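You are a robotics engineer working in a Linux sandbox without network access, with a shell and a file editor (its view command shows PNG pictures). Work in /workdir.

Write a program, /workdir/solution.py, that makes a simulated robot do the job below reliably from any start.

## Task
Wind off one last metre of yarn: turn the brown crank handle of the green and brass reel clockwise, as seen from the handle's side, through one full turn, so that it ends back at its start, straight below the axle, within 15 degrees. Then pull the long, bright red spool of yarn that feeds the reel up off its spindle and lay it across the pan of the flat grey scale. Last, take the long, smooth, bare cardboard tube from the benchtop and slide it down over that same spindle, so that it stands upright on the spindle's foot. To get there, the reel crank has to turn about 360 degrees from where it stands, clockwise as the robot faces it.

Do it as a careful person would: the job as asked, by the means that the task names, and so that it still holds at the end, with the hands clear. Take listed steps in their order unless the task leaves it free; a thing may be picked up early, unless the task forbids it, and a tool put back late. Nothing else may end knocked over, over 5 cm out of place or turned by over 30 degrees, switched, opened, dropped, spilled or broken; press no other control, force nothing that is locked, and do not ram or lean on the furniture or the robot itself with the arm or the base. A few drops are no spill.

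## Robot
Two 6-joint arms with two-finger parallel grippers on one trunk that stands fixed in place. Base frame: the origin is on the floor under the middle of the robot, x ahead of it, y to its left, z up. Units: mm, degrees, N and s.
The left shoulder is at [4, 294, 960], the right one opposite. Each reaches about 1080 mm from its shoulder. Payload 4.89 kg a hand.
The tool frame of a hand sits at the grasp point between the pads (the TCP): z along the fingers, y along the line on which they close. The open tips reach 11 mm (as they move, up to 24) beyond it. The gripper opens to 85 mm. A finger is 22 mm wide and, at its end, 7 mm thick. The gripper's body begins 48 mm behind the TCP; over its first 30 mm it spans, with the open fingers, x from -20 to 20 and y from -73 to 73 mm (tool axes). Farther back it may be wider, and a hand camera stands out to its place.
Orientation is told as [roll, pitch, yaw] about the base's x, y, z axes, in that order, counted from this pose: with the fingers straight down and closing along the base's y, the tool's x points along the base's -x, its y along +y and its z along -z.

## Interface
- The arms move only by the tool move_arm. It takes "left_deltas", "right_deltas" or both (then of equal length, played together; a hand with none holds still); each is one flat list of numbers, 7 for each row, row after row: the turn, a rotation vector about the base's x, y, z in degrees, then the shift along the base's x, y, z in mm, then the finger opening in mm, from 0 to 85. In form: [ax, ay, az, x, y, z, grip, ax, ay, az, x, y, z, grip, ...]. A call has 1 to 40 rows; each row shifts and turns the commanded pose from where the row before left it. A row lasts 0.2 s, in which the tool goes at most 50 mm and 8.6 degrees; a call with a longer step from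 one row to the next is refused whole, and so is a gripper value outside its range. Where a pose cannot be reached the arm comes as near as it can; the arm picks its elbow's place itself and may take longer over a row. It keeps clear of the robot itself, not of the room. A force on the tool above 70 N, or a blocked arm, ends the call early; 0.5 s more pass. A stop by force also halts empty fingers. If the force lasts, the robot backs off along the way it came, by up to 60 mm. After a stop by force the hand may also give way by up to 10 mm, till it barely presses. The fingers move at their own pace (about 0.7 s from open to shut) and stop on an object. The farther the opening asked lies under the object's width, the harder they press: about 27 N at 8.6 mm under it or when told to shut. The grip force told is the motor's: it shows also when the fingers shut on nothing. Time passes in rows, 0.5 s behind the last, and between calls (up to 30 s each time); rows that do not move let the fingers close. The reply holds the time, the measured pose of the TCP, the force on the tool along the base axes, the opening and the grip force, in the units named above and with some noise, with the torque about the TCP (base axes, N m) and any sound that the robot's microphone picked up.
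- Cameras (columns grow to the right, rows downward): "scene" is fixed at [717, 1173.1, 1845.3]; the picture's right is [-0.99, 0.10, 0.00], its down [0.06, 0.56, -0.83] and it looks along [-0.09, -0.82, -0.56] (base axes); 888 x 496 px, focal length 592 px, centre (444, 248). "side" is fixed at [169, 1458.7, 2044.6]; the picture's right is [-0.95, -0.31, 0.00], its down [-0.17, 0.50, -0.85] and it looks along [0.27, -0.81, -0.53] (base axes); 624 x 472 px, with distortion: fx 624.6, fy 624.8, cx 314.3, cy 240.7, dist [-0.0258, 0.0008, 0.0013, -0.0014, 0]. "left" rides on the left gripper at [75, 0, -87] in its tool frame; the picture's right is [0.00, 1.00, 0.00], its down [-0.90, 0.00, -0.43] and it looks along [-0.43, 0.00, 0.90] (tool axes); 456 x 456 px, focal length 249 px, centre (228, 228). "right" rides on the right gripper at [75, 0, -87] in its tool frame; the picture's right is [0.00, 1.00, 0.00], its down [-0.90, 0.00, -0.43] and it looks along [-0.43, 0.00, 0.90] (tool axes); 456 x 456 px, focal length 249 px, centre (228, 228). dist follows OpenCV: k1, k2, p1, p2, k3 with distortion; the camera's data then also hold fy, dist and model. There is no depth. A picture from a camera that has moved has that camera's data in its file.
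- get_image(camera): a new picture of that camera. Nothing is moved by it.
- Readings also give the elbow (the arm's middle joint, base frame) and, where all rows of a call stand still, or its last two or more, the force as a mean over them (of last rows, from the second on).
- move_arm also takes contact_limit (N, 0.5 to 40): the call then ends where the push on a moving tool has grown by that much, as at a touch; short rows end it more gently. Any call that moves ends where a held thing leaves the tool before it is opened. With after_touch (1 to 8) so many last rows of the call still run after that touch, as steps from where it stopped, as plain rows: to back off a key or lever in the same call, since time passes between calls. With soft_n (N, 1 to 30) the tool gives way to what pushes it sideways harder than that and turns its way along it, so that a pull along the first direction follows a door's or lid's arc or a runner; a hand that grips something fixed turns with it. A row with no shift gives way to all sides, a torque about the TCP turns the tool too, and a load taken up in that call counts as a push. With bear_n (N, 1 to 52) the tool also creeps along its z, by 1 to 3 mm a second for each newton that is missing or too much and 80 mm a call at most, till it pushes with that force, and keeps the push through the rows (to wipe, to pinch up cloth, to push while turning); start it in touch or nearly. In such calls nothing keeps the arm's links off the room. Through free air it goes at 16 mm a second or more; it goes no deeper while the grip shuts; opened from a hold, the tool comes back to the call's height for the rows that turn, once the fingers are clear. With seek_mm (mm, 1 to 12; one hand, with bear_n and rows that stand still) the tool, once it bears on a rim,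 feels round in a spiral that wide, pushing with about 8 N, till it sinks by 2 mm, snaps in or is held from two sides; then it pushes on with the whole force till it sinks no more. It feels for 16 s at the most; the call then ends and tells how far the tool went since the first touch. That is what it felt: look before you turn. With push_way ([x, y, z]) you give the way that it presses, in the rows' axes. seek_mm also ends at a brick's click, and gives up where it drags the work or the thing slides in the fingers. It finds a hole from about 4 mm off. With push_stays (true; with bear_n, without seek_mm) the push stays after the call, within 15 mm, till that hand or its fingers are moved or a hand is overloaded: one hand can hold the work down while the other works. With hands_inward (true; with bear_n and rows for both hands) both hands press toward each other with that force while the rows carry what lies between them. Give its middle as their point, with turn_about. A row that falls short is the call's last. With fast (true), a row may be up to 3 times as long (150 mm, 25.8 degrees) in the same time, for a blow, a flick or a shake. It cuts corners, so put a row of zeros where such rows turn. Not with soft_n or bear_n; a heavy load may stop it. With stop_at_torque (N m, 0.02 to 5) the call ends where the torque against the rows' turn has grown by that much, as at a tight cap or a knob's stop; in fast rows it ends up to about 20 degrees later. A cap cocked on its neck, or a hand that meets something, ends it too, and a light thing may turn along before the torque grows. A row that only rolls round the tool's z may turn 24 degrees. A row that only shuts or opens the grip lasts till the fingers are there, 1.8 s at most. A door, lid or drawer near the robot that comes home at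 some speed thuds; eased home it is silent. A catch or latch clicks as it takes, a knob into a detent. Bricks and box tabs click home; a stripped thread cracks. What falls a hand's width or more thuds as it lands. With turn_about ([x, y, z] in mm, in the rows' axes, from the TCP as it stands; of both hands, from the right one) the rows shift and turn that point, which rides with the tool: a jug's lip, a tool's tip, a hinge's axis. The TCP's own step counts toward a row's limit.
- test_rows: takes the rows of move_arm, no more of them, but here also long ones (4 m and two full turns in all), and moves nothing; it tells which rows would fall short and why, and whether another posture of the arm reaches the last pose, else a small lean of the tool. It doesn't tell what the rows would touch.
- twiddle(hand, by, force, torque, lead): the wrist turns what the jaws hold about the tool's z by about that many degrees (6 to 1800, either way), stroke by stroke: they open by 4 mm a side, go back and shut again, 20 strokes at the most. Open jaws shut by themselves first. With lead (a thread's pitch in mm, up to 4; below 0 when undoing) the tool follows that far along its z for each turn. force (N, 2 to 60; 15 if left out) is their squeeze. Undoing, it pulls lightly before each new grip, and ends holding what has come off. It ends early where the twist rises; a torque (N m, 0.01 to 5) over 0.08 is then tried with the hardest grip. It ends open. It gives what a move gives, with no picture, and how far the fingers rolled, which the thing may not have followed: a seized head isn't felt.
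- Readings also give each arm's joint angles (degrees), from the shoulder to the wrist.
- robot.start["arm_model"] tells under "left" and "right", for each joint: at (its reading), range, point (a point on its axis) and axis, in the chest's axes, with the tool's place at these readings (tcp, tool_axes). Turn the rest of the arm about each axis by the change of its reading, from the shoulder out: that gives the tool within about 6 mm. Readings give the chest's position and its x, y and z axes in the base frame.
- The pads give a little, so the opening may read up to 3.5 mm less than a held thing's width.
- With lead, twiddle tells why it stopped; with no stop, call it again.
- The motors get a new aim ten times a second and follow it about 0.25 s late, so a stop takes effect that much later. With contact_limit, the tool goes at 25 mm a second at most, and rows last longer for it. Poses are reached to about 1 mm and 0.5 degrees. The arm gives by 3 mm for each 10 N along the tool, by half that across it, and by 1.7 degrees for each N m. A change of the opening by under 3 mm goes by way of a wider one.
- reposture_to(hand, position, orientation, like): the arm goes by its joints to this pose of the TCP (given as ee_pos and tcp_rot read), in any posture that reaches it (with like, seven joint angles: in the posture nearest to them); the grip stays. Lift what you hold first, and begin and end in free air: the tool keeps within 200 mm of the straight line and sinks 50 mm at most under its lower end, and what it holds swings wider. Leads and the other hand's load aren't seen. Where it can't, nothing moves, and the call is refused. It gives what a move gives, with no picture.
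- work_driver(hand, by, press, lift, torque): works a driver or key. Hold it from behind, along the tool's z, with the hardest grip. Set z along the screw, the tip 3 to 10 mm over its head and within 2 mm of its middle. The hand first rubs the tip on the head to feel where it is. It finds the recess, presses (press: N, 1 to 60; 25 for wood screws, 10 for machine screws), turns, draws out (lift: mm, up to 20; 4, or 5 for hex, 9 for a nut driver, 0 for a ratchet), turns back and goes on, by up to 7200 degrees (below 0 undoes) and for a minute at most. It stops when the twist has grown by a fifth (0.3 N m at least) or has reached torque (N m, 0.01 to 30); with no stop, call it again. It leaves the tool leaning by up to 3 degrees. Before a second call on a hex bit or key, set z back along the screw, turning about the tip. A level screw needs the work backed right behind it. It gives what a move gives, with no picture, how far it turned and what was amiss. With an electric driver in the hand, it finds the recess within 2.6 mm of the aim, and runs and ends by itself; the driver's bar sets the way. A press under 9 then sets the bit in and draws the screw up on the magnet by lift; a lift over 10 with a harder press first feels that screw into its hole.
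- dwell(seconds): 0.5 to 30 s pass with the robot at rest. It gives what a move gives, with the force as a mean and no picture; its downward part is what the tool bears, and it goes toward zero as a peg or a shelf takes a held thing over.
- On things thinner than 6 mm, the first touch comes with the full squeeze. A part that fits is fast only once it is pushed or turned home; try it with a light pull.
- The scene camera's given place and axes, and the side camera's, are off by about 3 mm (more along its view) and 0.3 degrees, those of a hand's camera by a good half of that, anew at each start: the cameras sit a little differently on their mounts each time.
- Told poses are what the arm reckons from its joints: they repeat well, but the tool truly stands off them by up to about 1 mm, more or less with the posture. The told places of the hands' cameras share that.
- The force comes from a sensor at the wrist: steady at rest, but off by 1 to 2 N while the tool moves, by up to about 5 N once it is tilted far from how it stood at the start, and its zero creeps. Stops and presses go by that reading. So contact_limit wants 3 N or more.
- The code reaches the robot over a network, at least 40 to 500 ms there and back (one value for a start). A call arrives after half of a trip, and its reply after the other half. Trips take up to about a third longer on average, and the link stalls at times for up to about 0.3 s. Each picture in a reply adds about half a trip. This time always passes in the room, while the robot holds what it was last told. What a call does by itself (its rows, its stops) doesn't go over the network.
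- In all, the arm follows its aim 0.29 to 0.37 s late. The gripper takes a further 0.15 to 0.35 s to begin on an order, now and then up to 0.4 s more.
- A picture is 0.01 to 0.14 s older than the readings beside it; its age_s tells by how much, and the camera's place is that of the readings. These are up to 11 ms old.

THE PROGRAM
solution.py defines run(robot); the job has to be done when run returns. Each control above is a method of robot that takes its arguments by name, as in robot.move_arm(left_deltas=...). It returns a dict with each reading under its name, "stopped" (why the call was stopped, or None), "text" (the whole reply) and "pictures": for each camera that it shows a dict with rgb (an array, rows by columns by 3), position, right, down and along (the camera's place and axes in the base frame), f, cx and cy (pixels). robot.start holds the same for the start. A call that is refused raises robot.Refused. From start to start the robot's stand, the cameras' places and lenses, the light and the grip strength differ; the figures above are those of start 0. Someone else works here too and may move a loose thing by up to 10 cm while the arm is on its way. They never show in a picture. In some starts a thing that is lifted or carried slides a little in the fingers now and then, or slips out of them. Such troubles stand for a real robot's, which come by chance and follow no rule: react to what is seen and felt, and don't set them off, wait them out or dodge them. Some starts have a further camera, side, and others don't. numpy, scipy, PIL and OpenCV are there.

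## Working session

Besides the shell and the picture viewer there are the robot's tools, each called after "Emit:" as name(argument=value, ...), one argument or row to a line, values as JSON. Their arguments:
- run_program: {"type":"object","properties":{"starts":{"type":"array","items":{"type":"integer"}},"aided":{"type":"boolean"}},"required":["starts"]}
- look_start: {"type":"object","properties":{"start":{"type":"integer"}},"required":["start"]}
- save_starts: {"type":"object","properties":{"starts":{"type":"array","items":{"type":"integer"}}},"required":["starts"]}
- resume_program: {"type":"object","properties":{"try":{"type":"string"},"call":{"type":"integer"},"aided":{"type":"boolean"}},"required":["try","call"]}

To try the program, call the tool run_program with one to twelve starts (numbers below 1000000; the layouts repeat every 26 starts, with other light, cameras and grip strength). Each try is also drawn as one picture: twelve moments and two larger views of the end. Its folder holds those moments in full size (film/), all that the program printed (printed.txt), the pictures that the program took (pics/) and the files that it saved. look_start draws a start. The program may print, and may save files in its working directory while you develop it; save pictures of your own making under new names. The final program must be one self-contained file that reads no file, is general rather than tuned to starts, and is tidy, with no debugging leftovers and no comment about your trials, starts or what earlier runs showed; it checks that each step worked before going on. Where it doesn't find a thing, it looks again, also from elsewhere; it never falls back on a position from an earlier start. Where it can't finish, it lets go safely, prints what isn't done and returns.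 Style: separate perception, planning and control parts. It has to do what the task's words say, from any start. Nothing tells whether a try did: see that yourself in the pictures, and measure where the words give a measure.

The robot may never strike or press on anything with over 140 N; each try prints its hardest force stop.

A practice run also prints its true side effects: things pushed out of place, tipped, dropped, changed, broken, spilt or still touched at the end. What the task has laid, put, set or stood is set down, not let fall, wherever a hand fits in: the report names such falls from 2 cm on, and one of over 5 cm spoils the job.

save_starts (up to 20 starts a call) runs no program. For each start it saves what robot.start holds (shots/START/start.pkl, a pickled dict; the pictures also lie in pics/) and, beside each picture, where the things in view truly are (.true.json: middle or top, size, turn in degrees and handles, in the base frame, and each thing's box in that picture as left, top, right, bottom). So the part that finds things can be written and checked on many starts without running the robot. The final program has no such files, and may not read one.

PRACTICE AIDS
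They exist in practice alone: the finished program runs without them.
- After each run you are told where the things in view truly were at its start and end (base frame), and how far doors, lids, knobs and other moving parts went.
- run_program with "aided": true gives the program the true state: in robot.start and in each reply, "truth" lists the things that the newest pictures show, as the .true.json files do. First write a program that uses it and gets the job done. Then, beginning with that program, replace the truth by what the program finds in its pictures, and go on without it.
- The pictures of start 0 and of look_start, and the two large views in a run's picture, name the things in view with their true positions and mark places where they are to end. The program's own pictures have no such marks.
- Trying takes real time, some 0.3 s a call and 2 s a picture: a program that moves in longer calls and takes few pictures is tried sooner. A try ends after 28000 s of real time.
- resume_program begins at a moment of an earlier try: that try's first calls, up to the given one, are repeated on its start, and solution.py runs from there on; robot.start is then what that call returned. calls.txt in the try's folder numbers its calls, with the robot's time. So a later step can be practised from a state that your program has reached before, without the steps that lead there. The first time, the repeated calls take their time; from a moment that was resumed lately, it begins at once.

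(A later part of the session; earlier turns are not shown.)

```bash
cd /workdir; python3 -c "
import pickle,json,glob
for s in range(40):
    d=pickle.load(open(f'shots/{s}/start.pkl','rb'))
    T={}
    for f in glob.glob(f'shots/{s}/pics/*.true.json'):
        for t in json.load(open(f))['things']: T[t['name']]=t
    print(s,list(d['pictures']), d['left_ee_pos'],d['right_ee_pos'],d['chest position'], d['pictures']['scene']['position'],d['pictures']['scene']['f'])
    for n,t in sorted(T.items()):
        print('    ',n,{k:v for k,v in t.items() if k not in('name','box','moves','shut_open')})
"; python3 -c "import cv2,scipy,numpy;print(cv2.__version__,scipy.__version__,numpy.__version__)"; python3 -c "import matplotlib"; python3 -c "import sklearn"; python3 -c "import torch"
```

```text
0 ['scene', 'right', 'left', 'side'] [361.3, 141.1, 1411.9] [335.6, -193.7, 1366.9] [-0.1, 0.0, 960.0] [ 717.  1173.1 1845.3] 591.6
     empty paper tube {'centre': [650.0, -90.0, 864.0], 'size': [30.0, 30.0, 280.0], 'yaw': 90.0, 'tilt': 90, 'foot_top_z': [848.0, 880.0]}
     reel crank {'centre': [827.0, -370.0, 1079.0], 'handles': [[645.0, -370.0, 1017.0]], 'axis': [1.0, 0.0, 0.0], 'pivot': [850.0, -370.0, 1085.0], 'now': 0.0}
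     threaded madder yarn cop {'centre': [850.0, -40.0, 1018.0], 'size': [51.0, 51.0, 280.0], 'yaw': -90.0, 'tilt': 0, 'foot_top_z': [878.0, 1158.0]}
     wrap reel {'centre': [850.0, -255.0, 1045.0], 'size': [570.0, 300.0, 391.0], 'yaw': -90.0, 'tilt': 0, 'foot_top_z': [850.0, 1241.0]}
     yarn scale pan {'top': [808.0, 351.0, 868.0], 'size': [146.0, 140.0], 'yaw': -86.0}
1 ['scene', 'right', 'left', 'side'] [353.2, 160.7, 1366.4] [360.1, -143.9, 1366.8] [0.0, -0.0, 960.2] [ 618.7 -891.1 2010.7] 681.4
     empty paper tube {'centre': [500.0, 10.0, 864.0], 'size': [30.0, 30.0, 280.0], 'yaw': 90.0, 'tilt': 90, 'foot_top_z': [848.0, 880.0]}
     reel crank {'centre': [677.0, -270.0, 1079.0], 'handles': [[495.0, -270.0, 1017.0]], 'axis': [1.0, 0.0, 0.0], 'pivot': [700.0, -270.0, 1085.0], 'now': 0.0}
     threaded madder yarn cop {'centre': [700.0, 60.0, 1018.0], 'size': [51.0, 51.0, 280.0], 'yaw': -90.0, 'tilt': 0, 'foot_top_z': [878.0, 1158.0]}
     wrap reel {'centre': [700.0, -155.0, 1045.0], 'size': [570.0, 300.0, 391.0], 'yaw': -90.0, 'tilt': 0, 'foot_top_z': [850.0, 1241.0]}
     yarn scale pan {'top': [658.0, 451.0, 868.0], 'size': [146.0, 140.0], 'yaw': -86.0}
2 ['scene', 'right', 'left', 'side'] [338.6, 189.2, 1388.7] [370.7, -114.3, 1366.4] [0.0, -0.1, 960.0] [ 607.5  981.8 1640.3] 410.6
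     empty paper tube {'centre': [550.0, 10.0, 864.0], 'size': [30.0, 30.0, 280.0], 'yaw': 90.0, 'tilt': 90, 'foot_top_z': [848.0, 880.0]}
     reel crank {'centre': [727.0, -270.0, 1079.0], 'handles': [[545.0, -270.0, 1017.0]], 'axis': [1.0, 0.0, 0.0], 'pivot': [750.0, -270.0, 1085.0], 'now': 0.0}
     threaded madder yarn cop {'centre': [750.0, 60.0, 1018.0], 'size': [51.0, 51.0, 280.0], 'yaw': -90.0, 'tilt': 0, 'foot_top_z': [878.0, 1158.0]}
     wrap reel {'centre': [750.0, -155.0, 1045.0], 'size': [570.0, 300.0, 391.0], 'yaw': -90.0, 'tilt': 0, 'foot_top_z': [850.0, 1241.0]}
     yarn scale pan {'top': [708.0, 451.0, 868.0], 'size': [146.0, 140.0], 'yaw': -86.0}
3 ['scene', 'right', 'left', 'side'] [350.5, 167.0, 1366.8] [342.3, -182.4, 1366.2] [0.1, 0.0, 960.1] [ 852.4  716.3 1865.7] 442.9
     empty paper tube {'centre': [600.0, -40.0, 864.0], 'size': [30.0, 30.0, 280.0], 'yaw': 90.0, 'tilt': 90, 'foot_top_z': [848.0, 880.0]}
     reel crank {'centre': [777.0, -320.0, 1079.0], 'handles': [[595.0, -320.0, 1017.0]], 'axis': [1.0, 0.0, 0.0], 'pivot': [800.0, -320.0, 1085.0], 'now': 0.0}
     threaded madder yarn cop {'centre': [800.0, 10.0, 1018.0], 'size': [51.0, 51.0, 280.0], 'yaw': -90.0, 'tilt': 0, 'foot_top_z': [878.0, 1158.0]}
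     wrap reel {'centre': [800.0, -205.0, 1045.0], 'size': [570.0, 300.0, 391.0], 'yaw': -90.0, 'tilt': 0, 'foot_top_z': [850.0, 1241.0]}
     yarn scale pan {'top': [758.0, 401.0, 868.0], 'size': [146.0, 140.0], 'yaw': -86.0}
4 ['scene', 'right', 'left', 'side'] [369.9, 117.5, 1366.7] [325.8, -210.3, 1367.2] [0.1, 0.0, 960.0] [1118.1 1430.8 1994.3] 681.4
     empty paper tube {'centre': [550.0, -90.0, 864.0], 'size': [30.0, 30.0, 280.0], 'yaw': 90.0, 'tilt': 90, 'foot_top_z': [848.0, 880.0]}
     reel crank {'centre': [727.0, -370.0, 1079.0], 'handles': [[545.0, -370.0, 1017.0]], 'axis': [1.0, 0.0, 0.0], 'pivot': [750.0, -370.0, 1085.0], 'now': 0.0}
     threaded madder yarn cop {'centre': [750.0, -40.0, 1018.0], 'size': [51.0, 51.0, 280.0], 'yaw': -90.0, 'tilt': 0, 'foot_top_z': [878.0, 1158.0]}
     wrap reel {'centre': [750.0, -255.0, 1045.0], 'size': [570.0, 300.0, 391.0], 'yaw': -90.0, 'tilt': 0, 'foot_top_z': [850.0, 1241.0]}
     yarn scale pan {'top': [708.0, 351.0, 868.0], 'size': [146.0, 140.0], 'yaw': -86.0}
5 ['scene', 'right', 'left', 'side'] [371.9, 110.6, 1387.1] [324.9, -211.8, 1410.2] [-0.1, -0.2, 960.0] [ 532.5  876.8 1664.6] 424.9
     empty paper tube {'centre': [650.0, -90.0, 864.0], 'size': [30.0, 30.0, 280.0], 'yaw': 90.0, 'tilt': 90, 'foot_top_z': [848.0, 880.0]}
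     reel crank {'centre': [827.0, -370.0, 1079.0], 'handles': [[645.0, -370.0, 1017.0]], 'axis': [1.0, 0.0, 0.0], 'pivot': [850.0, -370.0, 1085.0], 'now': 0.0}
     threaded madder yarn cop {'centre': [850.0, -40.0, 1018.0], 'size': [51.0, 51.0, 280.0], 'yaw': -90.0, 'tilt': 0, 'foot_top_z': [878.0, 1158.0]}
     wrap reel {'centre': [850.0, -255.0, 1045.0], 'size': [570.0, 300.0, 391.0], 'yaw': -90.0, 'tilt': 0, 'foot_top_z': [850.0, 1241.0]}
     yarn scale pan {'top': [808.0, 351.0, 868.0], 'size': [146.0, 140.0], 'yaw': -86.0}
6 ['scene', 'right', 'left', 'side'] [331.0, 202.5, 1366.7] [372.5, -109.2, 1366.9] [0.1, -0.0, 959.9] [1040.9 -106.3 1946. ] 618.8
     empty paper tube {'centre': [500.0, 10.0, 864.0], 'size': [30.0, 30.0, 280.0], 'yaw': 90.0, 'tilt': 90, 'foot_top_z': [848.0, 880.0]}
     reel crank {'centre': [677.0, -270.0, 1079.0], 'handles': [[495.0, -270.0, 1017.0]], 'axis': [1.0, 0.0, 0.0], 'pivot': [700.0, -270.0, 1085.0], 'now': 0.0}
     threaded madder yarn cop {'centre': [700.0, 60.0, 1018.0], 'size': [51.0, 51.0, 280.0], 'yaw': -90.0, 'tilt': 0, 'foot_top_z': [878.0, 1158.0]}
     wrap reel {'centre': [700.0, -155.0, 1045.0], 'size': [570.0, 300.0, 391.0], 'yaw': -90.0, 'tilt': 0, 'foot_top_z': [850.0, 1241.0]}
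     yarn scale pan {'top': [658.0, 451.0, 868.0], 'size': [146.0, 140.0], 'yaw': -86.0}
7 ['scene', 'right', 'left', 'side'] [340.4, 187.1, 1366.5] [365.8, -131.1, 1365.9] [0.0, -0.0, 960.0] [ 683.4 -501.  1906.7] 535.8
     empty paper tube {'centre': [550.0, 10.0, 864.0], 'size': [30.0, 30.0, 280.0], 'yaw': 90.0, 'tilt': 90, 'foot_top_z': [848.0, 880.0]}
     reel crank {'centre': [727.0, -270.0, 1079.0], 'handles': [[545.0, -270.0, 1017.0]], 'axis': [1.0, 0.0, 0.0], 'pivot': [750.0, -270.0, 1085.0], 'now': 0.0}
     threaded madder yarn cop {'centre': [750.0, 60.0, 1018.0], 'size': [51.0, 51.0, 280.0], 'yaw': -90.0, 'tilt': 0, 'foot_top_z': [878.0, 1158.0]}
     wrap reel {'centre': [750.0, -155.0, 1045.0], 'size': [570.0, 300.0, 391.0], 'yaw': -90.0, 'tilt': 0, 'foot_top_z': [850.0, 1241.0]}
     yarn scale pan {'top': [708.0, 451.0, 868.0], 'size': [146.0, 140.0], 'yaw': -86.0}
8 ['scene', 'right', 'left', 'side'] [361.7, 141.4, 1366.7] [363.5, -135.7, 1366.8] [0.1, 0.0, 959.9] [ 631.9  923.7 1658.1] 411.9
     empty paper tube {'centre': [600.0, -40.0, 864.0], 'size': [30.0, 30.0, 280.0], 'yaw': 90.0, 'tilt': 90, 'foot_top_z': [848.0, 880.0]}
     reel crank {'centre': [777.0, -320.0, 1079.0], 'handles': [[595.0, -320.0, 1017.0]], 'axis': [1.0, 0.0, 0.0], 'pivot': [800.0, -320.0, 1085.0], 'now': 0.0}
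     threaded madder yarn cop {'centre': [800.0, 10.0, 1018.0], 'size': [51.0, 51.0, 280.0], 'yaw': -90.0, 'tilt': 0, 'foot_top_z': [878.0, 1158.0]}
     wrap reel {'centre': [800.0, -205.0, 1045.0], 'size': [570.0, 300.0, 391.0], 'yaw': -90.0, 'tilt': 0, 'foot_top_z': [850.0, 1241.0]}
     yarn scale pan {'top': [758.0, 401.0, 868.0], 'size': [146.0, 140.0], 'yaw': -86.0}
9 ['scene', 'right', 'left', 'side'] [368.6, 121.0, 1405.4] [335.5, -195.3, 1366.6] [0.0, -0.1, 959.8] [ 857.7  596.4 1902.8] 459.4
     empty paper tube {'centre': [550.0, -90.0, 864.0], 'size': [30.0, 30.0, 280.0], 'yaw': 90.0, 'tilt': 90, 'foot_top_z': [848.0, 880.0]}
     reel crank {'centre': [727.0, -370.0, 1079.0], 'handles': [[545.0, -370.0, 1017.0]], 'axis': [1.0, 0.0, 0.0], 'pivot': [750.0, -370.0, 1085.0], 'now': 0.0}
     threaded madder yarn cop {'centre': [750.0, -40.0, 1018.0], 'size': [51.0, 51.0, 280.0], 'yaw': -90.0, 'tilt': 0, 'foot_top_z': [878.0, 1158.0]}
     wrap reel {'centre': [750.0, -255.0, 1045.0], 'size': [570.0, 300.0, 391.0], 'yaw': -90.0, 'tilt': 0, 'foot_top_z': [850.0, 1241.0]}
     yarn scale pan {'top': [708.0, 351.0, 868.0], 'size': [146.0, 140.0], 'yaw': -86.0}
10 ['scene', 'right', 'left', 'side'] [349.2, 169.0, 1365.8] [363.5, -136.1, 1367.2] [0.3, 0.1, 960.0] [1033.8 1170.3 1826. ] 607.8
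     empty paper tube {'centre': [550.0, 10.0, 864.0], 'size': [30.0, 30.0, 280.0], 'yaw': 90.0, 'tilt': 90, 'foot_top_z': [848.0, 880.0]}
     reel crank {'centre': [727.0, -270.0, 1079.0], 'handles': [[545.0, -270.0, 1017.0]], 'axis': [1.0, 0.0, 0.0], 'pivot': [750.0, -270.0, 1085.0], 'now': 0.0}
     threaded madder yarn cop {'centre': [750.0, 60.0, 1018.0], 'size': [51.0, 51.0, 280.0], 'yaw': -90.0, 'tilt': 0, 'foot_top_z': [878.0, 1158.0]}
     wrap reel {'centre': [750.0, -155.0, 1045.0], 'size': [570.0, 300.0, 391.0], 'yaw': -90.0, 'tilt': 0, 'foot_top_z': [850.0, 1241.0]}
     yarn scale pan {'top': [708.0, 451.0, 868.0], 'size': [146.0, 140.0], 'yaw': -86.0}
11 ['scene', 'right', 'left', 'side'] [348.9, 170.7, 1409.4] [358.7, -148.8, 1366.5] [0.0, 0.2, 959.8] [ 148.8  784.2 1683.1] 465.3
     empty paper tube {'centre': [600.0, -40.0, 864.0], 'size': [30.0, 30.0, 280.0], 'yaw': 90.0, 'tilt': 90, 'foot_top_z': [848.0, 880.0]}
     reel crank {'centre': [777.0, -320.0, 1079.0], 'handles': [[595.0, -320.0, 1017.0]], 'axis': [1.0, 0.0, 0.0], 'pivot': [800.0, -320.0, 1085.0], 'now': 0.0}
     threaded madder yarn cop {'centre': [800.0, 10.0, 1018.0], 'size': [51.0, 51.0, 280.0], 'yaw': -90.0, 'tilt': 0, 'foot_top_z': [878.0, 1158.0]}
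     wrap reel {'centre': [800.0, -205.0, 1045.0], 'size': [570.0, 300.0, 391.0], 'yaw': -90.0, 'tilt': 0, 'foot_top_z': [850.0, 1241.0]}
     yarn scale pan {'top': [758.0, 401.0, 868.0], 'size': [146.0, 140.0], 'yaw': -86.0}
12 ['scene', 'right', 'left', 'side'] [375.8, 95.4, 1406.6] [355.1, -156.3, 1404.2] [-0.2, -0.2, 959.9] [ 855.1  660.4 1848.6] 447.3
     empty paper tube {'centre': [550.0, -90.0, 864.0], 'size': [30.0, 30.0, 280.0], 'yaw': 90.0, 'tilt': 90, 'foot_top_z': [848.0, 880.0]}
     reel crank {'centre': [727.0, -370.0, 1079.0], 'handles': [[545.0, -370.0, 1017.0]], 'axis': [1.0, 0.0, 0.0], 'pivot': [750.0, -370.0, 1085.0], 'now': 0.0}
     threaded madder yarn cop {'centre': [750.0, -40.0, 1018.0], 'size': [51.0, 51.0, 280.0], 'yaw': -90.0, 'tilt': 0, 'foot_top_z': [878.0, 1158.0]}
     wrap reel {'centre': [750.0, -255.0, 1045.0], 'size': [570.0, 300.0, 391.0], 'yaw': -90.0, 'tilt': 0, 'foot_top_z': [850.0, 1241.0]}
     yarn scale pan {'top': [708.0, 351.0, 868.0], 'size': [146.0, 140.0], 'yaw': -86.0}
13 ['scene', 'right', 'left', 'side'] [346.7, 173.9, 1366.6] [367.0, -126.3, 1366.7] [0.1, 0.1, 960.1] [1130.2  541.2 1842.5] 487.9
     empty paper tube {'centre': [600.0, -40.0, 864.0], 'size': [30.0, 30.0, 280.0], 'yaw': 90.0, 'tilt': 90, 'foot_top_z': [848.0, 880.0]}
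     reel crank {'centre': [777.0, -320.0, 1079.0], 'handles': [[595.0, -320.0, 1017.0]], 'axis': [1.0, 0.0, 0.0], 'pivot': [800.0, -320.0, 1085.0], 'now': 0.0}
     threaded madder yarn cop {'centre': [800.0, 10.0, 1018.0], 'size': [51.0, 51.0, 280.0], 'yaw': -90.0, 'tilt': 0, 'foot_top_z': [878.0, 1158.0]}
     wrap reel {'centre': [800.0, -205.0, 1045.0], 'size': [570.0, 300.0, 391.0], 'yaw': -90.0, 'tilt': 0, 'foot_top_z': [850.0, 1241.0]}
     yarn scale pan {'top': [758.0, 401.0, 868.0], 'size': [146.0, 140.0], 'yaw': -86.0}
14 ['scene', 'right', 'left', 'side'] [376.9, 91.9, 1366.6] [322.9, -214.6, 1394.4] [-0.1, -0.1, 960.1] [ 443.3 1522.  2029.6] 681.4
     empty paper tube {'centre': [550.0, -90.0, 864.0], 'size': [30.0, 30.0, 280.0], 'yaw': 90.0, 'tilt': 90, 'foot_top_z': [848.0, 880.0]}
     reel crank {'centre': [727.0, -370.0, 1079.0], 'handles': [[545.0, -370.0, 1017.0]], 'axis': [1.0, 0.0, 0.0], 'pivot': [750.0, -370.0, 1085.0], 'now': 0.0}
     threaded madder yarn cop {'centre': [750.0, -40.0, 1018.0], 'size': [51.0, 51.0, 280.0], 'yaw': -90.0, 'tilt': 0, 'foot_top_z': [878.0, 1158.0]}
     wrap reel {'centre': [750.0, -255.0, 1045.0], 'size': [570.0, 300.0, 391.0], 'yaw': -90.0, 'tilt': 0, 'foot_top_z': [850.0, 1241.0]}
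     yarn scale pan {'top': [708.0, 351.0, 868.0], 'size': [146.0, 140.0], 'yaw': -86.0}
15 ['scene', 'right', 'left', 'side'] [376.9, 93.1, 1366.8] [322.1, -216.2, 1366.5] [0.0, 0.0, 960.0] [ 893.5  633.9 1854.2] 453.2
     empty paper tube {'centre': [550.0, -90.0, 864.0], 'size': [30.0, 30.0, 280.0], 'yaw': 90.0, 'tilt': 90, 'foot_top_z': [848.0, 880.0]}
     reel crank {'centre': [727.0, -370.0, 1079.0], 'handles': [[545.0, -370.0, 1017.0]], 'axis': [1.0, 0.0, 0.0], 'pivot': [750.0, -370.0, 1085.0], 'now': 0.0}
     threaded madder yarn cop {'centre': [750.0, -40.0, 1018.0], 'size': [51.0, 51.0, 280.0], 'yaw': -90.0, 'tilt': 0, 'foot_top_z': [878.0, 1158.0]}
     wrap reel {'centre': [750.0, -255.0, 1045.0], 'size': [570.0, 300.0, 391.0], 'yaw': -90.0, 'tilt': 0, 'foot_top_z': [850.0, 1241.0]}
     yarn scale pan {'top': [708.0, 351.0, 868.0], 'size': [146.0, 140.0], 'yaw': -86.0}
16 ['scene', 'right', 'left', 'side'] [361.6, 139.7, 1366.2] [354.3, -159.2, 1366.9] [0.1, -0.2, 959.7] [1059.1  464.2 1877.3] 500.7
     empty paper tube {'centre': [550.0, -90.0, 864.0], 'size': [30.0, 30.0, 280.0], 'yaw': 90.0, 'tilt': 90, 'foot_top_z': [848.0, 880.0]}
     reel crank {'centre': [727.0, -370.0, 1079.0], 'handles': [[545.0, -370.0, 1017.0]], 'axis': [1.0, 0.0, 0.0], 'pivot': [750.0, -370.0, 1085.0], 'now': 0.0}
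     threaded madder yarn cop {'centre': [750.0, -40.0, 1018.0], 'size': [51.0, 51.0, 280.0], 'yaw': -90.0, 'tilt': 0, 'foot_top_z': [878.0, 1158.0]}
     wrap reel {'centre': [750.0, -255.0, 1045.0], 'size': [570.0, 300.0, 391.0], 'yaw': -90.0, 'tilt': 0, 'foot_top_z': [850.0, 1241.0]}
     yarn scale pan {'top': [708.0, 351.0, 868.0], 'size': [146.0, 140.0], 'yaw': -86.0}
17 ['scene', 'right', 'left', 'side'] [376.9, 91.3, 1366.7] [343.7, -180.1, 1366.7] [0.1, -0.1, 960.1] [ 388.9  859.9 1660.3] 423.7
     empty paper tube {'centre': [550.0, -90.0, 864.0], 'size': [30.0, 30.0, 280.0], 'yaw': 90.0, 'tilt': 90, 'foot_top_z': [848.0, 880.0]}
     reel crank {'centre': [727.0, -370.0, 1079.0], 'handles': [[545.0, -370.0, 1017.0]], 'axis': [1.0, 0.0, 0.0], 'pivot': [750.0, -370.0, 1085.0], 'now': 0.0}
     threaded madder yarn cop {'centre': [750.0, -40.0, 1018.0], 'size': [51.0, 51.0, 280.0], 'yaw': -90.0, 'tilt': 0, 'foot_top_z': [878.0, 1158.0]}
     wrap reel {'centre': [750.0, -255.0, 1045.0], 'size': [570.0, 300.0, 391.0], 'yaw': -90.0, 'tilt': 0, 'foot_top_z': [850.0, 1241.0]}
     yarn scale pan {'top': [708.0, 351.0, 868.0], 'size': [146.0, 140.0], 'yaw': -86.0}
18 ['scene', 'right', 'left', 'side'] [365.7, 130.6, 1367.1] [324.5, -213.4, 1367.1] [0.2, 0.1, 960.0] [1084.8  496.  1835.6] 483.5
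     empty paper tube {'centre': [550.0, -90.0, 864.0], 'size': [30.0, 30.0, 280.0], 'yaw': 90.0, 'tilt': 90, 'foot_top_z': [848.0, 880.0]}
< truncated lines 111-131 >
... -90.0, 'tilt': 0, 'foot_top_z': [850.0, 1241.0]}
     yarn scale pan {'top': [708.0, 351.0, 868.0], 'size': [146.0, 140.0], 'yaw': -86.0}
22 ['scene', 'right', 'left', 'side'] [373.1, 106.9, 1366.9] [344.4, -178.0, 1415.9] [-0.2, -0.0, 960.1] [ 641.1  593.4 1966.1] 455.4
     empty paper tube {'centre': [550.0, -90.0, 864.0], 'size': [30.0, 30.0, 280.0], 'yaw': 90.0, 'tilt': 90, 'foot_top_z': [848.0, 880.0]}
     reel crank {'centre': [727.0, -370.0, 1079.0], 'handles': [[545.0, -370.0, 1017.0]], 'axis': [1.0, 0.0, 0.0], 'pivot': [750.0, -370.0, 1085.0], 'now': 0.0}
     threaded madder yarn cop {'centre': [750.0, -40.0, 1018.0], 'size': [51.0, 51.0, 280.0], 'yaw': -90.0, 'tilt': 0, 'foot_top_z': [878.0, 1158.0]}
     wrap reel {'centre': [750.0, -255.0, 1045.0], 'size': [570.0, 300.0, 391.0], 'yaw': -90.0, 'tilt': 0, 'foot_top_z': [850.0, 1241.0]}
     yarn scale pan {'top': [708.0, 351.0, 868.0], 'size': [146.0, 140.0], 'yaw': -86.0}
23 ['scene', 'right', 'left', 'side'] [375.2, 98.7, 1366.8] [353.7, -159.3, 1412.4] [0.1, -0.0, 960.0] [ 701.7 -601.9 1901.7] 530.3
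     empty paper tube {'centre': [550.0, -90.0, 864.0], 'size': [30.0, 30.0, 280.0], 'yaw': 90.0, 'tilt': 90, 'foot_top_z': [848.0, 880.0]}
     reel crank {'centre': [727.0, -370.0, 1079.0], 'handles': [[545.0, -370.0, 1017.0]], 'axis': [1.0, 0.0, 0.0], 'pivot': [750.0, -370.0, 1085.0], 'now': 0.0}
     threaded madder yarn cop {'centre': [750.0, -40.0, 1018.0], 'size': [51.0, 51.0, 280.0], 'yaw': -90.0, 'tilt': 0, 'foot_top_z': [878.0, 1158.0]}
     wrap reel {'centre': [750.0, -255.0, 1045.0], 'size': [570.0, 300.0, 391.0], 'yaw': -90.0, 'tilt': 0, 'foot_top_z': [850.0, 1241.0]}
     yarn scale pan {'top': [708.0, 351.0, 868.0], 'size': [146.0, 140.0], 'yaw': -86.0}
24 ['scene', 'right', 'left', 'side'] [367.8, 123.1, 1366.1] [341.0, -184.8, 1367.1] [-0.0, 0.0, 959.9] [ 905.1 1133.8 1805.8] 596.3
     empty paper tube {'centre': [550.0, -90.0, 864.0], 'size': [30.0, 30.0, 280.0], 'yaw': 90.0, 'tilt': 90, 'foot_top_z': [848.0, 880.0]}
     reel crank {'centre': [727.0, -370.0, 1079.0], 'handles': [[545.0, -370.0, 1017.0]], 'axis': [1.0, 0.0, 0.0], 'pivot': [750.0, -370.0, 1085.0], 'now': 0.0}
     threaded madder yarn cop {'centre': [750.0, -40.0, 1018.0], 'size': [51.0, 51.0, 280.0], 'yaw': -90.0, 'tilt': 0, 'foot_top_z': [878.0, 1158.0]}
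     wrap reel {'centre': [750.0, -255.0, 1045.0], 'size': [570.0, 300.0, 391.0], 'yaw': -90.0, 'tilt': 0, 'foot_top_z': [850.0, 1241.0]}
     yarn scale pan {'top': [708.0, 351.0, 868.0], 'size': [146.0, 140.0], 'yaw': -86.0}
25 ['scene', 'right', 'left', 'side'] [378.4, 85.7, 1366.9] [350.6, -166.0, 1400.5] [-0.1, -0.1, 960.2] [1142.1   37.9 1943.4] 578.6
     empty paper tube {'centre': [550.0, -90.0, 864.0], 'size': [30.0, 30.0, 280.0], 'yaw': 90.0, 'tilt': 90, 'foot_top_z': [848.0, 880.0]}
     reel crank {'centre': [727.0, -370.0, 1079.0], 'handles': [[545.0, -370.0, 1017.0]], 'axis': [1.0, 0.0, 0.0], 'pivot': [750.0, -370.0, 1085.0], 'now': 0.0}
     threaded madder yarn cop {'centre': [750.0, -40.0, 1018.0], 'size': [51.0, 51.0, 280.0], 'yaw': -90.0, 'tilt': 0, 'foot_top_z': [878.0, 1158.0]}
     wrap reel {'centre': [750.0, -255.0, 1045.0], 'size': [570.0, 300.0, 391.0], 'yaw': -90.0, 'tilt': 0, 'foot_top_z': [850.0, 1241.0]}
     yarn scale pan {'top': [708.0, 351.0, 868.0], 'size': [146.0, 140.0], 'yaw': -86.0}
26 ['scene', 'right', 'left', 'side'] [367.5, 125.3, 1366.4] [339.7, -187.2, 1366.6] [0.2, 0.1, 959.8] [ 899.9  801.3 1705.1] 421.5
     empty paper tube {'centre': [650.0, -90.0, 864.0], 'size': [30.0, 30.0, 280.0], 'yaw': 90.0, 'tilt': 90, 'foot_top_z': [848.0, 880.0]}
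     reel crank {'centre': [827.0, -370.0, 1079.0], 'handles': [[645.0, -370.0, 1017.0]], 'axis': [1.0, 0.0, 0.0], 'pivot': [850.0, -370.0, 1085.0], 'now': 0.0}
     threaded madder yarn cop {'centre': [850.0, -40.0, 1018.0], 'size': [51.0, 51.0, 280.0], 'yaw': -90.0, 'tilt': 0, 'foot_top_z': [878.0, 1158.0]}
     wrap reel {'centre': [850.0, -255.0, 1045.0], 'size': [570.0, 300.0, 391.0], 'yaw': -90.0, 'tilt': 0, 'foot_top_z': [850.0, 1241.0]}
     yarn scale pan {'top': [808.0, 351.0, 868.0], 'size': [146.0, 140.0], 'yaw': -86.0}
27 ['scene', 'right', 'left', 'side'] [351.0, 165.1, 1366.4] [357.0, -151.6, 1366.5] [-0.0, 0.2, 959.9] [ 154.7 1589.5 2027.6] 681.4
     empty paper tube {'centre': [500.0, 10.0, 864.0], 'size': [30.0, 30.0, 280.0], 'yaw': 90.0, 'tilt': 90, 'foot_top_z': [848.0, 880.0]}
     reel crank {'centre': [677.0, -270.0, 1079.0], 'handles': [[495.0, -270.0, 1017.0]], 'axis': [1.0, 0.0, 0.0], 'pivot': [700.0, -270.0, 1085.0], 'now': 0.0}
     threaded madder yarn cop {'centre': [700.0, 60.0, 1018.0], 'size': [51.0, 51.0, 280.0], 'yaw': -90.0, 'tilt': 0, 'foot_top_z': [878.0, 1158.0]}
     wrap reel {'centre': [700.0, -155.0, 1045.0], 'size': [570.0, 300.0, 391.0], 'yaw': -90.0, 'tilt': 0, 'foot_top_z': [850.0, 1241.0]}
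     yarn scale pan {'top': [658.0, 451.0, 868.0], 'size': [146.0, 140.0], 'yaw': -86.0}
28 ['scene', 'right', 'left', 'side'] [337.4, 191.3, 1405.9] [351.7, -163.9, 1366.9] [0.2, 0.1, 960.0] [ 474.8 1259.6 1861.4] 591.8
     empty paper tube {'centre': [550.0, 10.0, 864.0], 'size': [30.0, 30.0, 280.0], 'yaw': 90.0, 'tilt': 90, 'foot_top_z': [848.0, 880.0]}
     reel crank {'centre': [727.0, -270.0, 1079.0], 'handles': [[545.0, -270.0, 1017.0]], 'axis': [1.0, 0.0, 0.0], 'pivot': [750.0, -270.0, 1085.0], 'now': 0.0}
     threaded madder yarn cop {'centre': [750.0, 60.0, 1018.0], 'size': [51.0, 51.0, 280.0], 'yaw': -90.0, 'tilt': 0, 'foot_top_z': [878.0, 1158.0]}
     wrap reel {'centre': [750.0, -155.0, 1045.0], 'size': [570.0, 300.0, 391.0], 'yaw': -90.0, 'tilt': 0, 'foot_top_z': [850.0, 1241.0]}
     yarn scale pan {'top': [708.0, 451.0, 868.0], 'size': [146.0, 140.0], 'yaw': -86.0}
29 ['scene', 'right', 'left', 'side'] [367.8, 124.0, 1366.6] [364.4, -133.7, 1367.1] [-0.0, 0.2, 960.0] [1047.6  432.6 1961.8] 490.4
     empty paper tube {'centre': [600.0, -40.0, 864.0], 'size': [30.0, 30.0, 280.0], 'yaw': 90.0, 'tilt': 90, 'foot_top_z': [848.0, 880.0]}
     reel crank {'centre': [777.0, -320.0, 1079.0], 'handles': [[595.0, -320.0, 1017.0]], 'axis': [1.0, 0.0, 0.0], 'pivot': [800.0, -320.0, 1085.0], 'now': 0.0}
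     threaded madder yarn cop {'centre': [800.0, 10.0, 1018.0], 'size': [51.0, 51.0, 280.0], 'yaw': -90.0, 'tilt': 0, 'foot_top_z': [878.0, 1158.0]}
     wrap reel {'centre': [800.0, -205.0, 1045.0], 'size': [570.0, 300.0, 391.0], 'yaw': -90.0, 'tilt': 0, 'foot_top_z': [850.0, 1241.0]}
     yarn scale pan {'top': [758.0, 401.0, 868.0], 'size': [146.0, 140.0], 'yaw': -86.0}
30 ['scene', 'right', 'left', 'side'] [377.9, 88.9, 1398.1] [322.9, -215.1, 1387.5] [0.0, 0.1, 960.0] [ 835.7  589.  1918.1] 442.3
     empty paper tube {'centre': [550.0, -90.0, 864.0], 'size': [30.0, 30.0, 280.0], 'yaw': 90.0, 'tilt': 90, 'foot_top_z': [848.0, 880.0]}
     reel crank {'centre': [727.0, -370.0, 1079.0], 'handles': [[545.0, -370.0, 1017.0]], 'axis': [1.0, 0.0, 0.0], 'pivot': [750.0, -370.0, 1085.0], 'now': 0.0}
     threaded madder yarn cop {'centre': [750.0, -40.0, 1018.0], 'size': [51.0, 51.0, 280.0], 'yaw': -90.0, 'tilt': 0, 'foot_top_z': [878.0, 1158.0]}
     wrap reel {'centre': [750.0, -255.0, 1045.0], 'size': [570.0, 300.0, 391.0], 'yaw': -90.0, 'tilt': 0, 'foot_top_z': [850.0, 1241.0]}
     yarn scale pan {'top': [708.0, 351.0, 868.0], 'size': [146.0, 140.0], 'yaw': -86.0}
31 ['scene', 'right', 'left', 'side'] [368.7, 120.4, 1366.7] [340.7, -185.4, 1367.0] [-0.2, -0.0, 960.0] [ 100.4 -999.5 1843.6] 681.4
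     empty paper tube {'centre': [650.0, -90.0, 864.0], 'size': [30.0, 30.0, 280.0], 'yaw': 90.0, 'tilt': 90, 'foot_top_z': [848.0, 880.0]}
     reel crank {'centre': [827.0, -370.0, 1079.0], 'handles': [[645.0, -370.0, 1017.0]], 'axis': [1.0, 0.0, 0.0], 'pivot': [850.0, -370.0, 1085.0], 'now': 0.0}
     threaded madder yarn cop {'centre': [850.0, -40.0, 1018.0], 'size': [51.0, 51.0, 280.0], 'yaw': -90.0, 'tilt': 0, 'foot_top_z': [878.0, 1158.0]}
     wrap reel {'centre': [850.0, -255.0, 1045.0], 'size': [570.0, 300.0, 391.0], 'yaw': -90.0, 'tilt': 0, 'foot_top_z': [850.0, 1241.0]}
     yarn scale pan {'top': [808.0, 351.0, 868.0], 'size': [146.0, 140.0], 'yaw': -86.0}
32 ['scene', 'right', 'left', 'side'] [335.3, 195.2, 1405.4] [374.7, -99.0, 1365.8] [-0.2, -0.1, 959.9] [ 950.   494.9 1955. ] 518.6
     empty paper tube {'centre': [500.0, 10.0, 864.0], 'size': [30.0, 30.0, 280.0], 'yaw': 90.0, 'tilt': 90, 'foot_top_z': [848.0, 880.0]}
     reel crank {'centre': [677.0, -270.0, 1079.0], 'handles': [[495.0, -270.0, 1017.0]], 'axis': [1.0, 0.0, 0.0], 'pivot': [700.0, -270.0, 1085.0], 'now': 0.0}
     threaded madder yarn cop {'centre': [700.0, 60.0, 1018.0], 'size': [51.0, 51.0, 280.0], 'yaw': -90.0, 'tilt': 0, 'foot_top_z': [878.0, 1158.0]}
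     wrap reel {'centre': [700.0, -155.0, 1045.0], 'size': [570.0, 300.0, 391.0], 'yaw': -90.0, 'tilt': 0, 'foot_top_z': [850.0, 1241.0]}
     yarn scale pan {'top': [658.0, 451.0, 868.0], 'size': [146.0, 140.0], 'yaw': -86.0}
33 ['scene', 'right', 'left', 'side'] [355.6, 155.3, 1367.0] [369.7, -117.5, 1366.6] [0.0, -0.1, 959.9] [ 932.1  616.1 1924.9] 472.2
     empty paper tube {'centre': [550.0, 10.0, 864.0], 'size': [30.0, 30.0, 280.0], 'yaw': 90.0, 'tilt': 90, 'foot_top_z': [848.0, 880.0]}
     reel crank {'centre': [727.0, -270.0, 1079.0], 'handles': [[545.0, -270.0, 1017.0]], 'axis': [1.0, 0.0, 0.0], 'pivot': [750.0, -270.0, 1085.0], 'now': 0.0}
     threaded madder yarn cop {'centre': [750.0, 60.0, 1018.0], 'size': [51.0, 51.0, 280.0], 'yaw': -90.0, 'tilt': 0, 'foot_top_z': [878.0, 1158.0]}
     wrap reel {'centre': [750.0, -155.0, 1045.0], 'size': [570.0, 300.0, 391.0], 'yaw': -90.0, 'tilt': 0, 'foot_top_z': [850.0, 1241.0]}
     yarn scale pan {'top': [708.0, 451.0, 868.0], 'size': [146.0, 140.0], 'yaw': -86.0}
34 ['scene', 'right', 'left', 'side'] [354.3, 159.0, 1387.3] [341.8, -183.5, 1405.7] [-0.0, 0.1, 960.0] [ 661.5  658.3 1958.6] 438.0
     empty paper tube {'centre': [600.0, -40.0, 864.0], 'size': [30.0, 30.0, 280.0], 'yaw': 90.0, 'tilt': 90, 'foot_top_z': [848.0, 880.0]}
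     reel crank {'centre': [777.0, -320.0, 1079.0], 'handles': [[595.0, -320.0, 1017.0]], 'axis': [1.0, 0.0, 0.0], 'pivot': [800.0, -320.0, 1085.0], 'now': 0.0}
     threaded madder yarn cop {'centre': [800.0, 10.0, 1018.0], 'size': [51.0, 51.0, 280.0], 'yaw': -90.0, 'tilt': 0, 'foot_top_z': [878.0, 1158.0]}
     wrap reel {'centre': [800.0, -205.0, 1045.0], 'size': [570.0, 300.0, 391.0], 'yaw': -90.0, 'tilt': 0, 'foot_top_z': [850.0, 1241.0]}
     yarn scale pan {'top': [758.0, 401.0, 868.0], 'size': [146.0, 140.0], 'yaw': -86.0}
35 ['scene', 'right', 'left', 'side'] [370.5, 115.6, 1400.3] [335.8, -194.5, 1366.2] [-0.0, 0.0, 959.9] [ 727.8  554.8 1976.8] 464.6
     empty paper tube {'centre': [550.0, -90.0, 864.0], 'size': [30.0, 30.0, 280.0], 'yaw': 90.0, 'tilt': 90, 'foot_top_z': [848.0, 880.0]}
     reel crank {'centre': [727.0, -370.0, 1079.0], 'handles': [[545.0, -370.0, 1017.0]], 'axis': [1.0, 0.0, 0.0], 'pivot': [750.0, -370.0, 1085.0], 'now': 0.0}
     threaded madder yarn cop {'centre': [750.0, -40.0, 1018.0], 'size': [51.0, 51.0, 280.0], 'yaw': -90.0, 'tilt': 0, 'foot_top_z': [878.0, 1158.0]}
     wrap reel {'centre': [750.0, -255.0, 1045.0], 'size': [570.0, 300.0, 391.0], 'yaw': -90.0, 'tilt': 0, 'foot_top_z': [850.0, 1241.0]}
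     yarn scale pan {'top': [708.0, 351.0, 868.0], 'size': [146.0, 140.0], 'yaw': -86.0}
36 ['scene', 'right', 'left', 'side'] [360.2, 142.6, 1366.9] [351.5, -165.7, 1386.8] [0.0, -0.1, 960.0] [ -13.2  744.2 1690.3] 491.0
     empty paper tube {'centre': [550.0, 10.0, 864.0], 'size': [30.0, 30.0, 280.0], 'yaw': 90.0, 'tilt': 90, 'foot_top_z': [848.0, 880.0]}
     reel crank {'centre': [727.0, -270.0, 1079.0], 'handles': [[545.0, -270.0, 1017.0]], 'axis': [1.0, 0.0, 0.0], 'pivot': [750.0, -270.0, 1085.0], 'now': 0.0}
     threaded madder yarn cop {'centre': [750.0, 60.0, 1018.0], 'size': [51.0, 51.0, 280.0], 'yaw': -90.0, 'tilt': 0, 'foot_top_z': [878.0, 1158.0]}
     wrap reel {'centre': [750.0, -155.0, 1045.0], 'size': [570.0, 300.0, 391.0], 'yaw': -90.0, 'tilt': 0, 'foot_top_z': [850.0, 1241.0]}
     yarn scale pan {'top': [708.0, 451.0, 868.0], 'size': [146.0, 140.0], 'yaw': -86.0}
37 ['scene', 'right', 'left', 'side'] [362.0, 139.9, 1366.7] [354.9, -157.6, 1406.3] [0.1, -0.1, 960.0] [ 454.1 1195.4 1874.6] 597.5
     empty paper tube {'centre': [600.0, -40.0, 864.0], 'size': [30.0, 30.0, 280.0], 'yaw': 90.0, 'tilt': 90, 'foot_top_z': [848.0, 880.0]}
     reel crank {'centre': [777.0, -320.0, 1079.0], 'handles': [[595.0, -320.0, 1017.0]], 'axis': [1.0, 0.0, 0.0], 'pivot': [800.0, -320.0, 1085.0], 'now': 0.0}
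     threaded madder yarn cop {'centre': [800.0, 10.0, 1018.0], 'size': [51.0, 51.0, 280.0], 'yaw': -90.0, 'tilt': 0, 'foot_top_z': [878.0, 1158.0]}
     wrap reel {'centre': [800.0, -205.0, 1045.0], 'size': [570.0, 300.0, 391.0], 'yaw': -90.0, 'tilt': 0, 'foot_top_z': [850.0, 1241.0]}
     yarn scale pan {'top': [758.0, 401.0, 868.0], 'size': [146.0, 140.0], 'yaw': -86.0}
38 ['scene', 'right', 'left', 'side'] [370.3, 116.0, 1413.2] [339.1, -188.7, 1407.4] [-0.2, 0.0, 960.1] [ 773.8  791.  2235.7] 606.3
     empty paper tube {'centre': [550.0, -90.0, 864.0], 'size': [30.0, 30.0, 280.0], 'yaw': 90.0, 'tilt': 90, 'foot_top_z': [848.0, 880.0]}
     reel crank {'centre': [727.0, -370.0, 1079.0], 'handles': [[545.0, -370.0, 1017.0]], 'axis': [1.0, 0.0, 0.0], 'pivot': [750.0, -370.0, 1085.0], 'now': 0.0}
     threaded madder yarn cop {'centre': [750.0, -40.0, 1018.0], 'size': [51.0, 51.0, 280.0], 'yaw': -90.0, 'tilt': 0, 'foot_top_z': [878.0, 1158.0]}
     wrap reel {'centre': [750.0, -255.0, 1045.0], 'size': [570.0, 300.0, 391.0], 'yaw': -90.0, 'tilt': 0, 'foot_top_z': [850.0, 1241.0]}
     yarn scale pan {'top': [708.0, 351.0, 868.0], 'size': [146.0, 140.0], 'yaw': -86.0}
39 ['scene', 'right', 'left', 'side'] [366.9, 127.0, 1366.4] [360.8, -142.9, 1409.7] [0.1, -0.1, 959.9] [ 810.  -435.1 1975.7] 514.7
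     empty paper tube {'centre': [600.0, -40.0, 864.0], 'size': [30.0, 30.0, 280.0], 'yaw': 90.0, 'tilt': 90, 'foot_top_z': [848.0, 880.0]}
     reel crank {'centre': [777.0, -320.0, 1079.0], 'handles': [[595.0, -320.0, 1017.0]], 'axis': [1.0, 0.0, 0.0], 'pivot': [800.0, -320.0, 1085.0], 'now': 0.0}
     threaded madder yarn cop {'centre': [800.0, 10.0, 1018.0], 'size': [51.0, 51.0, 280.0], 'yaw': -90.0, 'tilt': 0, 'foot_top_z': [878.0, 1158.0]}
     wrap reel {'centre': [800.0, -205.0, 1045.0], 'size': [570.0, 300.0, 391.0], 'yaw': -90.0, 'tilt': 0, 'foot_top_z': [850.0, 1241.0]}
     yarn scale pan {'top': [758.0, 401.0, 868.0], 'size': [146.0, 140.0], 'yaw': -86.0}
4.12.0 1.16.1 2.3.5Traceback (most recent call last):
  File "<string>", line 1, in <module>
    import matplotlib
ModuleNotFoundError: No module named 'matplotlib'
Traceback (most recent call last):
  File "<string>", line 1, in <module>
    import sklearn
ModuleNotFoundError: No module named 'sklearn'
Traceback (most recent call last):
  File "<string>", line 1, in <module>
    import torch
ModuleNotFoundError: No module named 'torch'
```

```bash
cd /workdir; mkdir -p dev; cat > dev/common.py <<'E'
import pickle,json,glob,numpy as np,cv2
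def load(s):
    d=pickle.load(open(f'/workdir/shots/{s}/start.pkl','rb'))
    T={}
    for f in glob.glob(f'/workdir/shots/{s}/pics/*.true.json'):
        for t in json.load(open(f))['things']: T[t['name']]=t
    return d,T
def save(name,rgb):
    cv2.imwrite(name,np.ascontiguousarray(rgb[...,::-1]))
def loadpic(path):
    p=json.load(open(path.replace('.png','.json')))
    for k in('position','right','down','along'): p[k]=np.array(p[k],float)
    p['rgb']=cv2.imread(path)[...,::-1].copy()
    return p
def grid(ims,cols):
    h=max(i.shape[0] for i in ims);w=max(i.shape[1] for i in ims)
    rows=(len(ims)+cols-1)//cols
    out=np.zeros((rows*h,cols*w,3),np.uint8)
    for k,i in enumerate(ims):
        out[k//cols*h:k//cols*h+i.shape[0],k%cols*w:k%cols*w+i.shape[1]]=i
    return out
E
cd dev; python3 -c "
from common import *
import collections
C=collections.defaultdict(list)
for s in range(40):
    d,T=load(s)
    r=np.array(T['wrap reel']['centre'])
    key=(tuple(r),tuple(np.array(T['empty paper tube']['centre'])-r),T['empty paper tube']['yaw'],tuple(np.array(T['yarn scale pan']['top'])-r),T['yarn scale pan']['yaw'],T['wrap reel']['yaw'])
    C[str(np.hstack(key))].append(s)
for k,v in C.items(): print(k,v)
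ims=[cv2.resize(load(s)[0]['pictures']['scene']['rgb'],None,fx=.6,fy=.6,interpolation=cv2.INTER_AREA) for s in range(1,13)]
save('a.png',grid(ims,3))
"
```

```text
[ 850. -255. 1045. -200.  165. -181.   90.  -42.  606. -177.  -86.  -90.] [0, 5, 26, 31]
[ 700. -155. 1045. -200.  165. -181.   90.  -42.  606. -177.  -86.  -90.] [1, 6, 27, 32]
[ 750. -155. 1045. -200.  165. -181.   90.  -42.  606. -177.  -86.  -90.] [2, 7, 10, 28, 33, 36]
[ 800. -205. 1045. -200.  165. -181.   90.  -42.  606. -177.  -86.  -90.] [3, 8, 11, 13, 29, 34, 37, 39]
[ 750. -255. 1045. -200.  165. -181.   90.  -42.  606. -177.  -86.  -90.] [4, 9, 12, 14, 15, 16, 17, 18, 19, 20, 21, 22, 23, 24, 25, 30, 35, 38]
```

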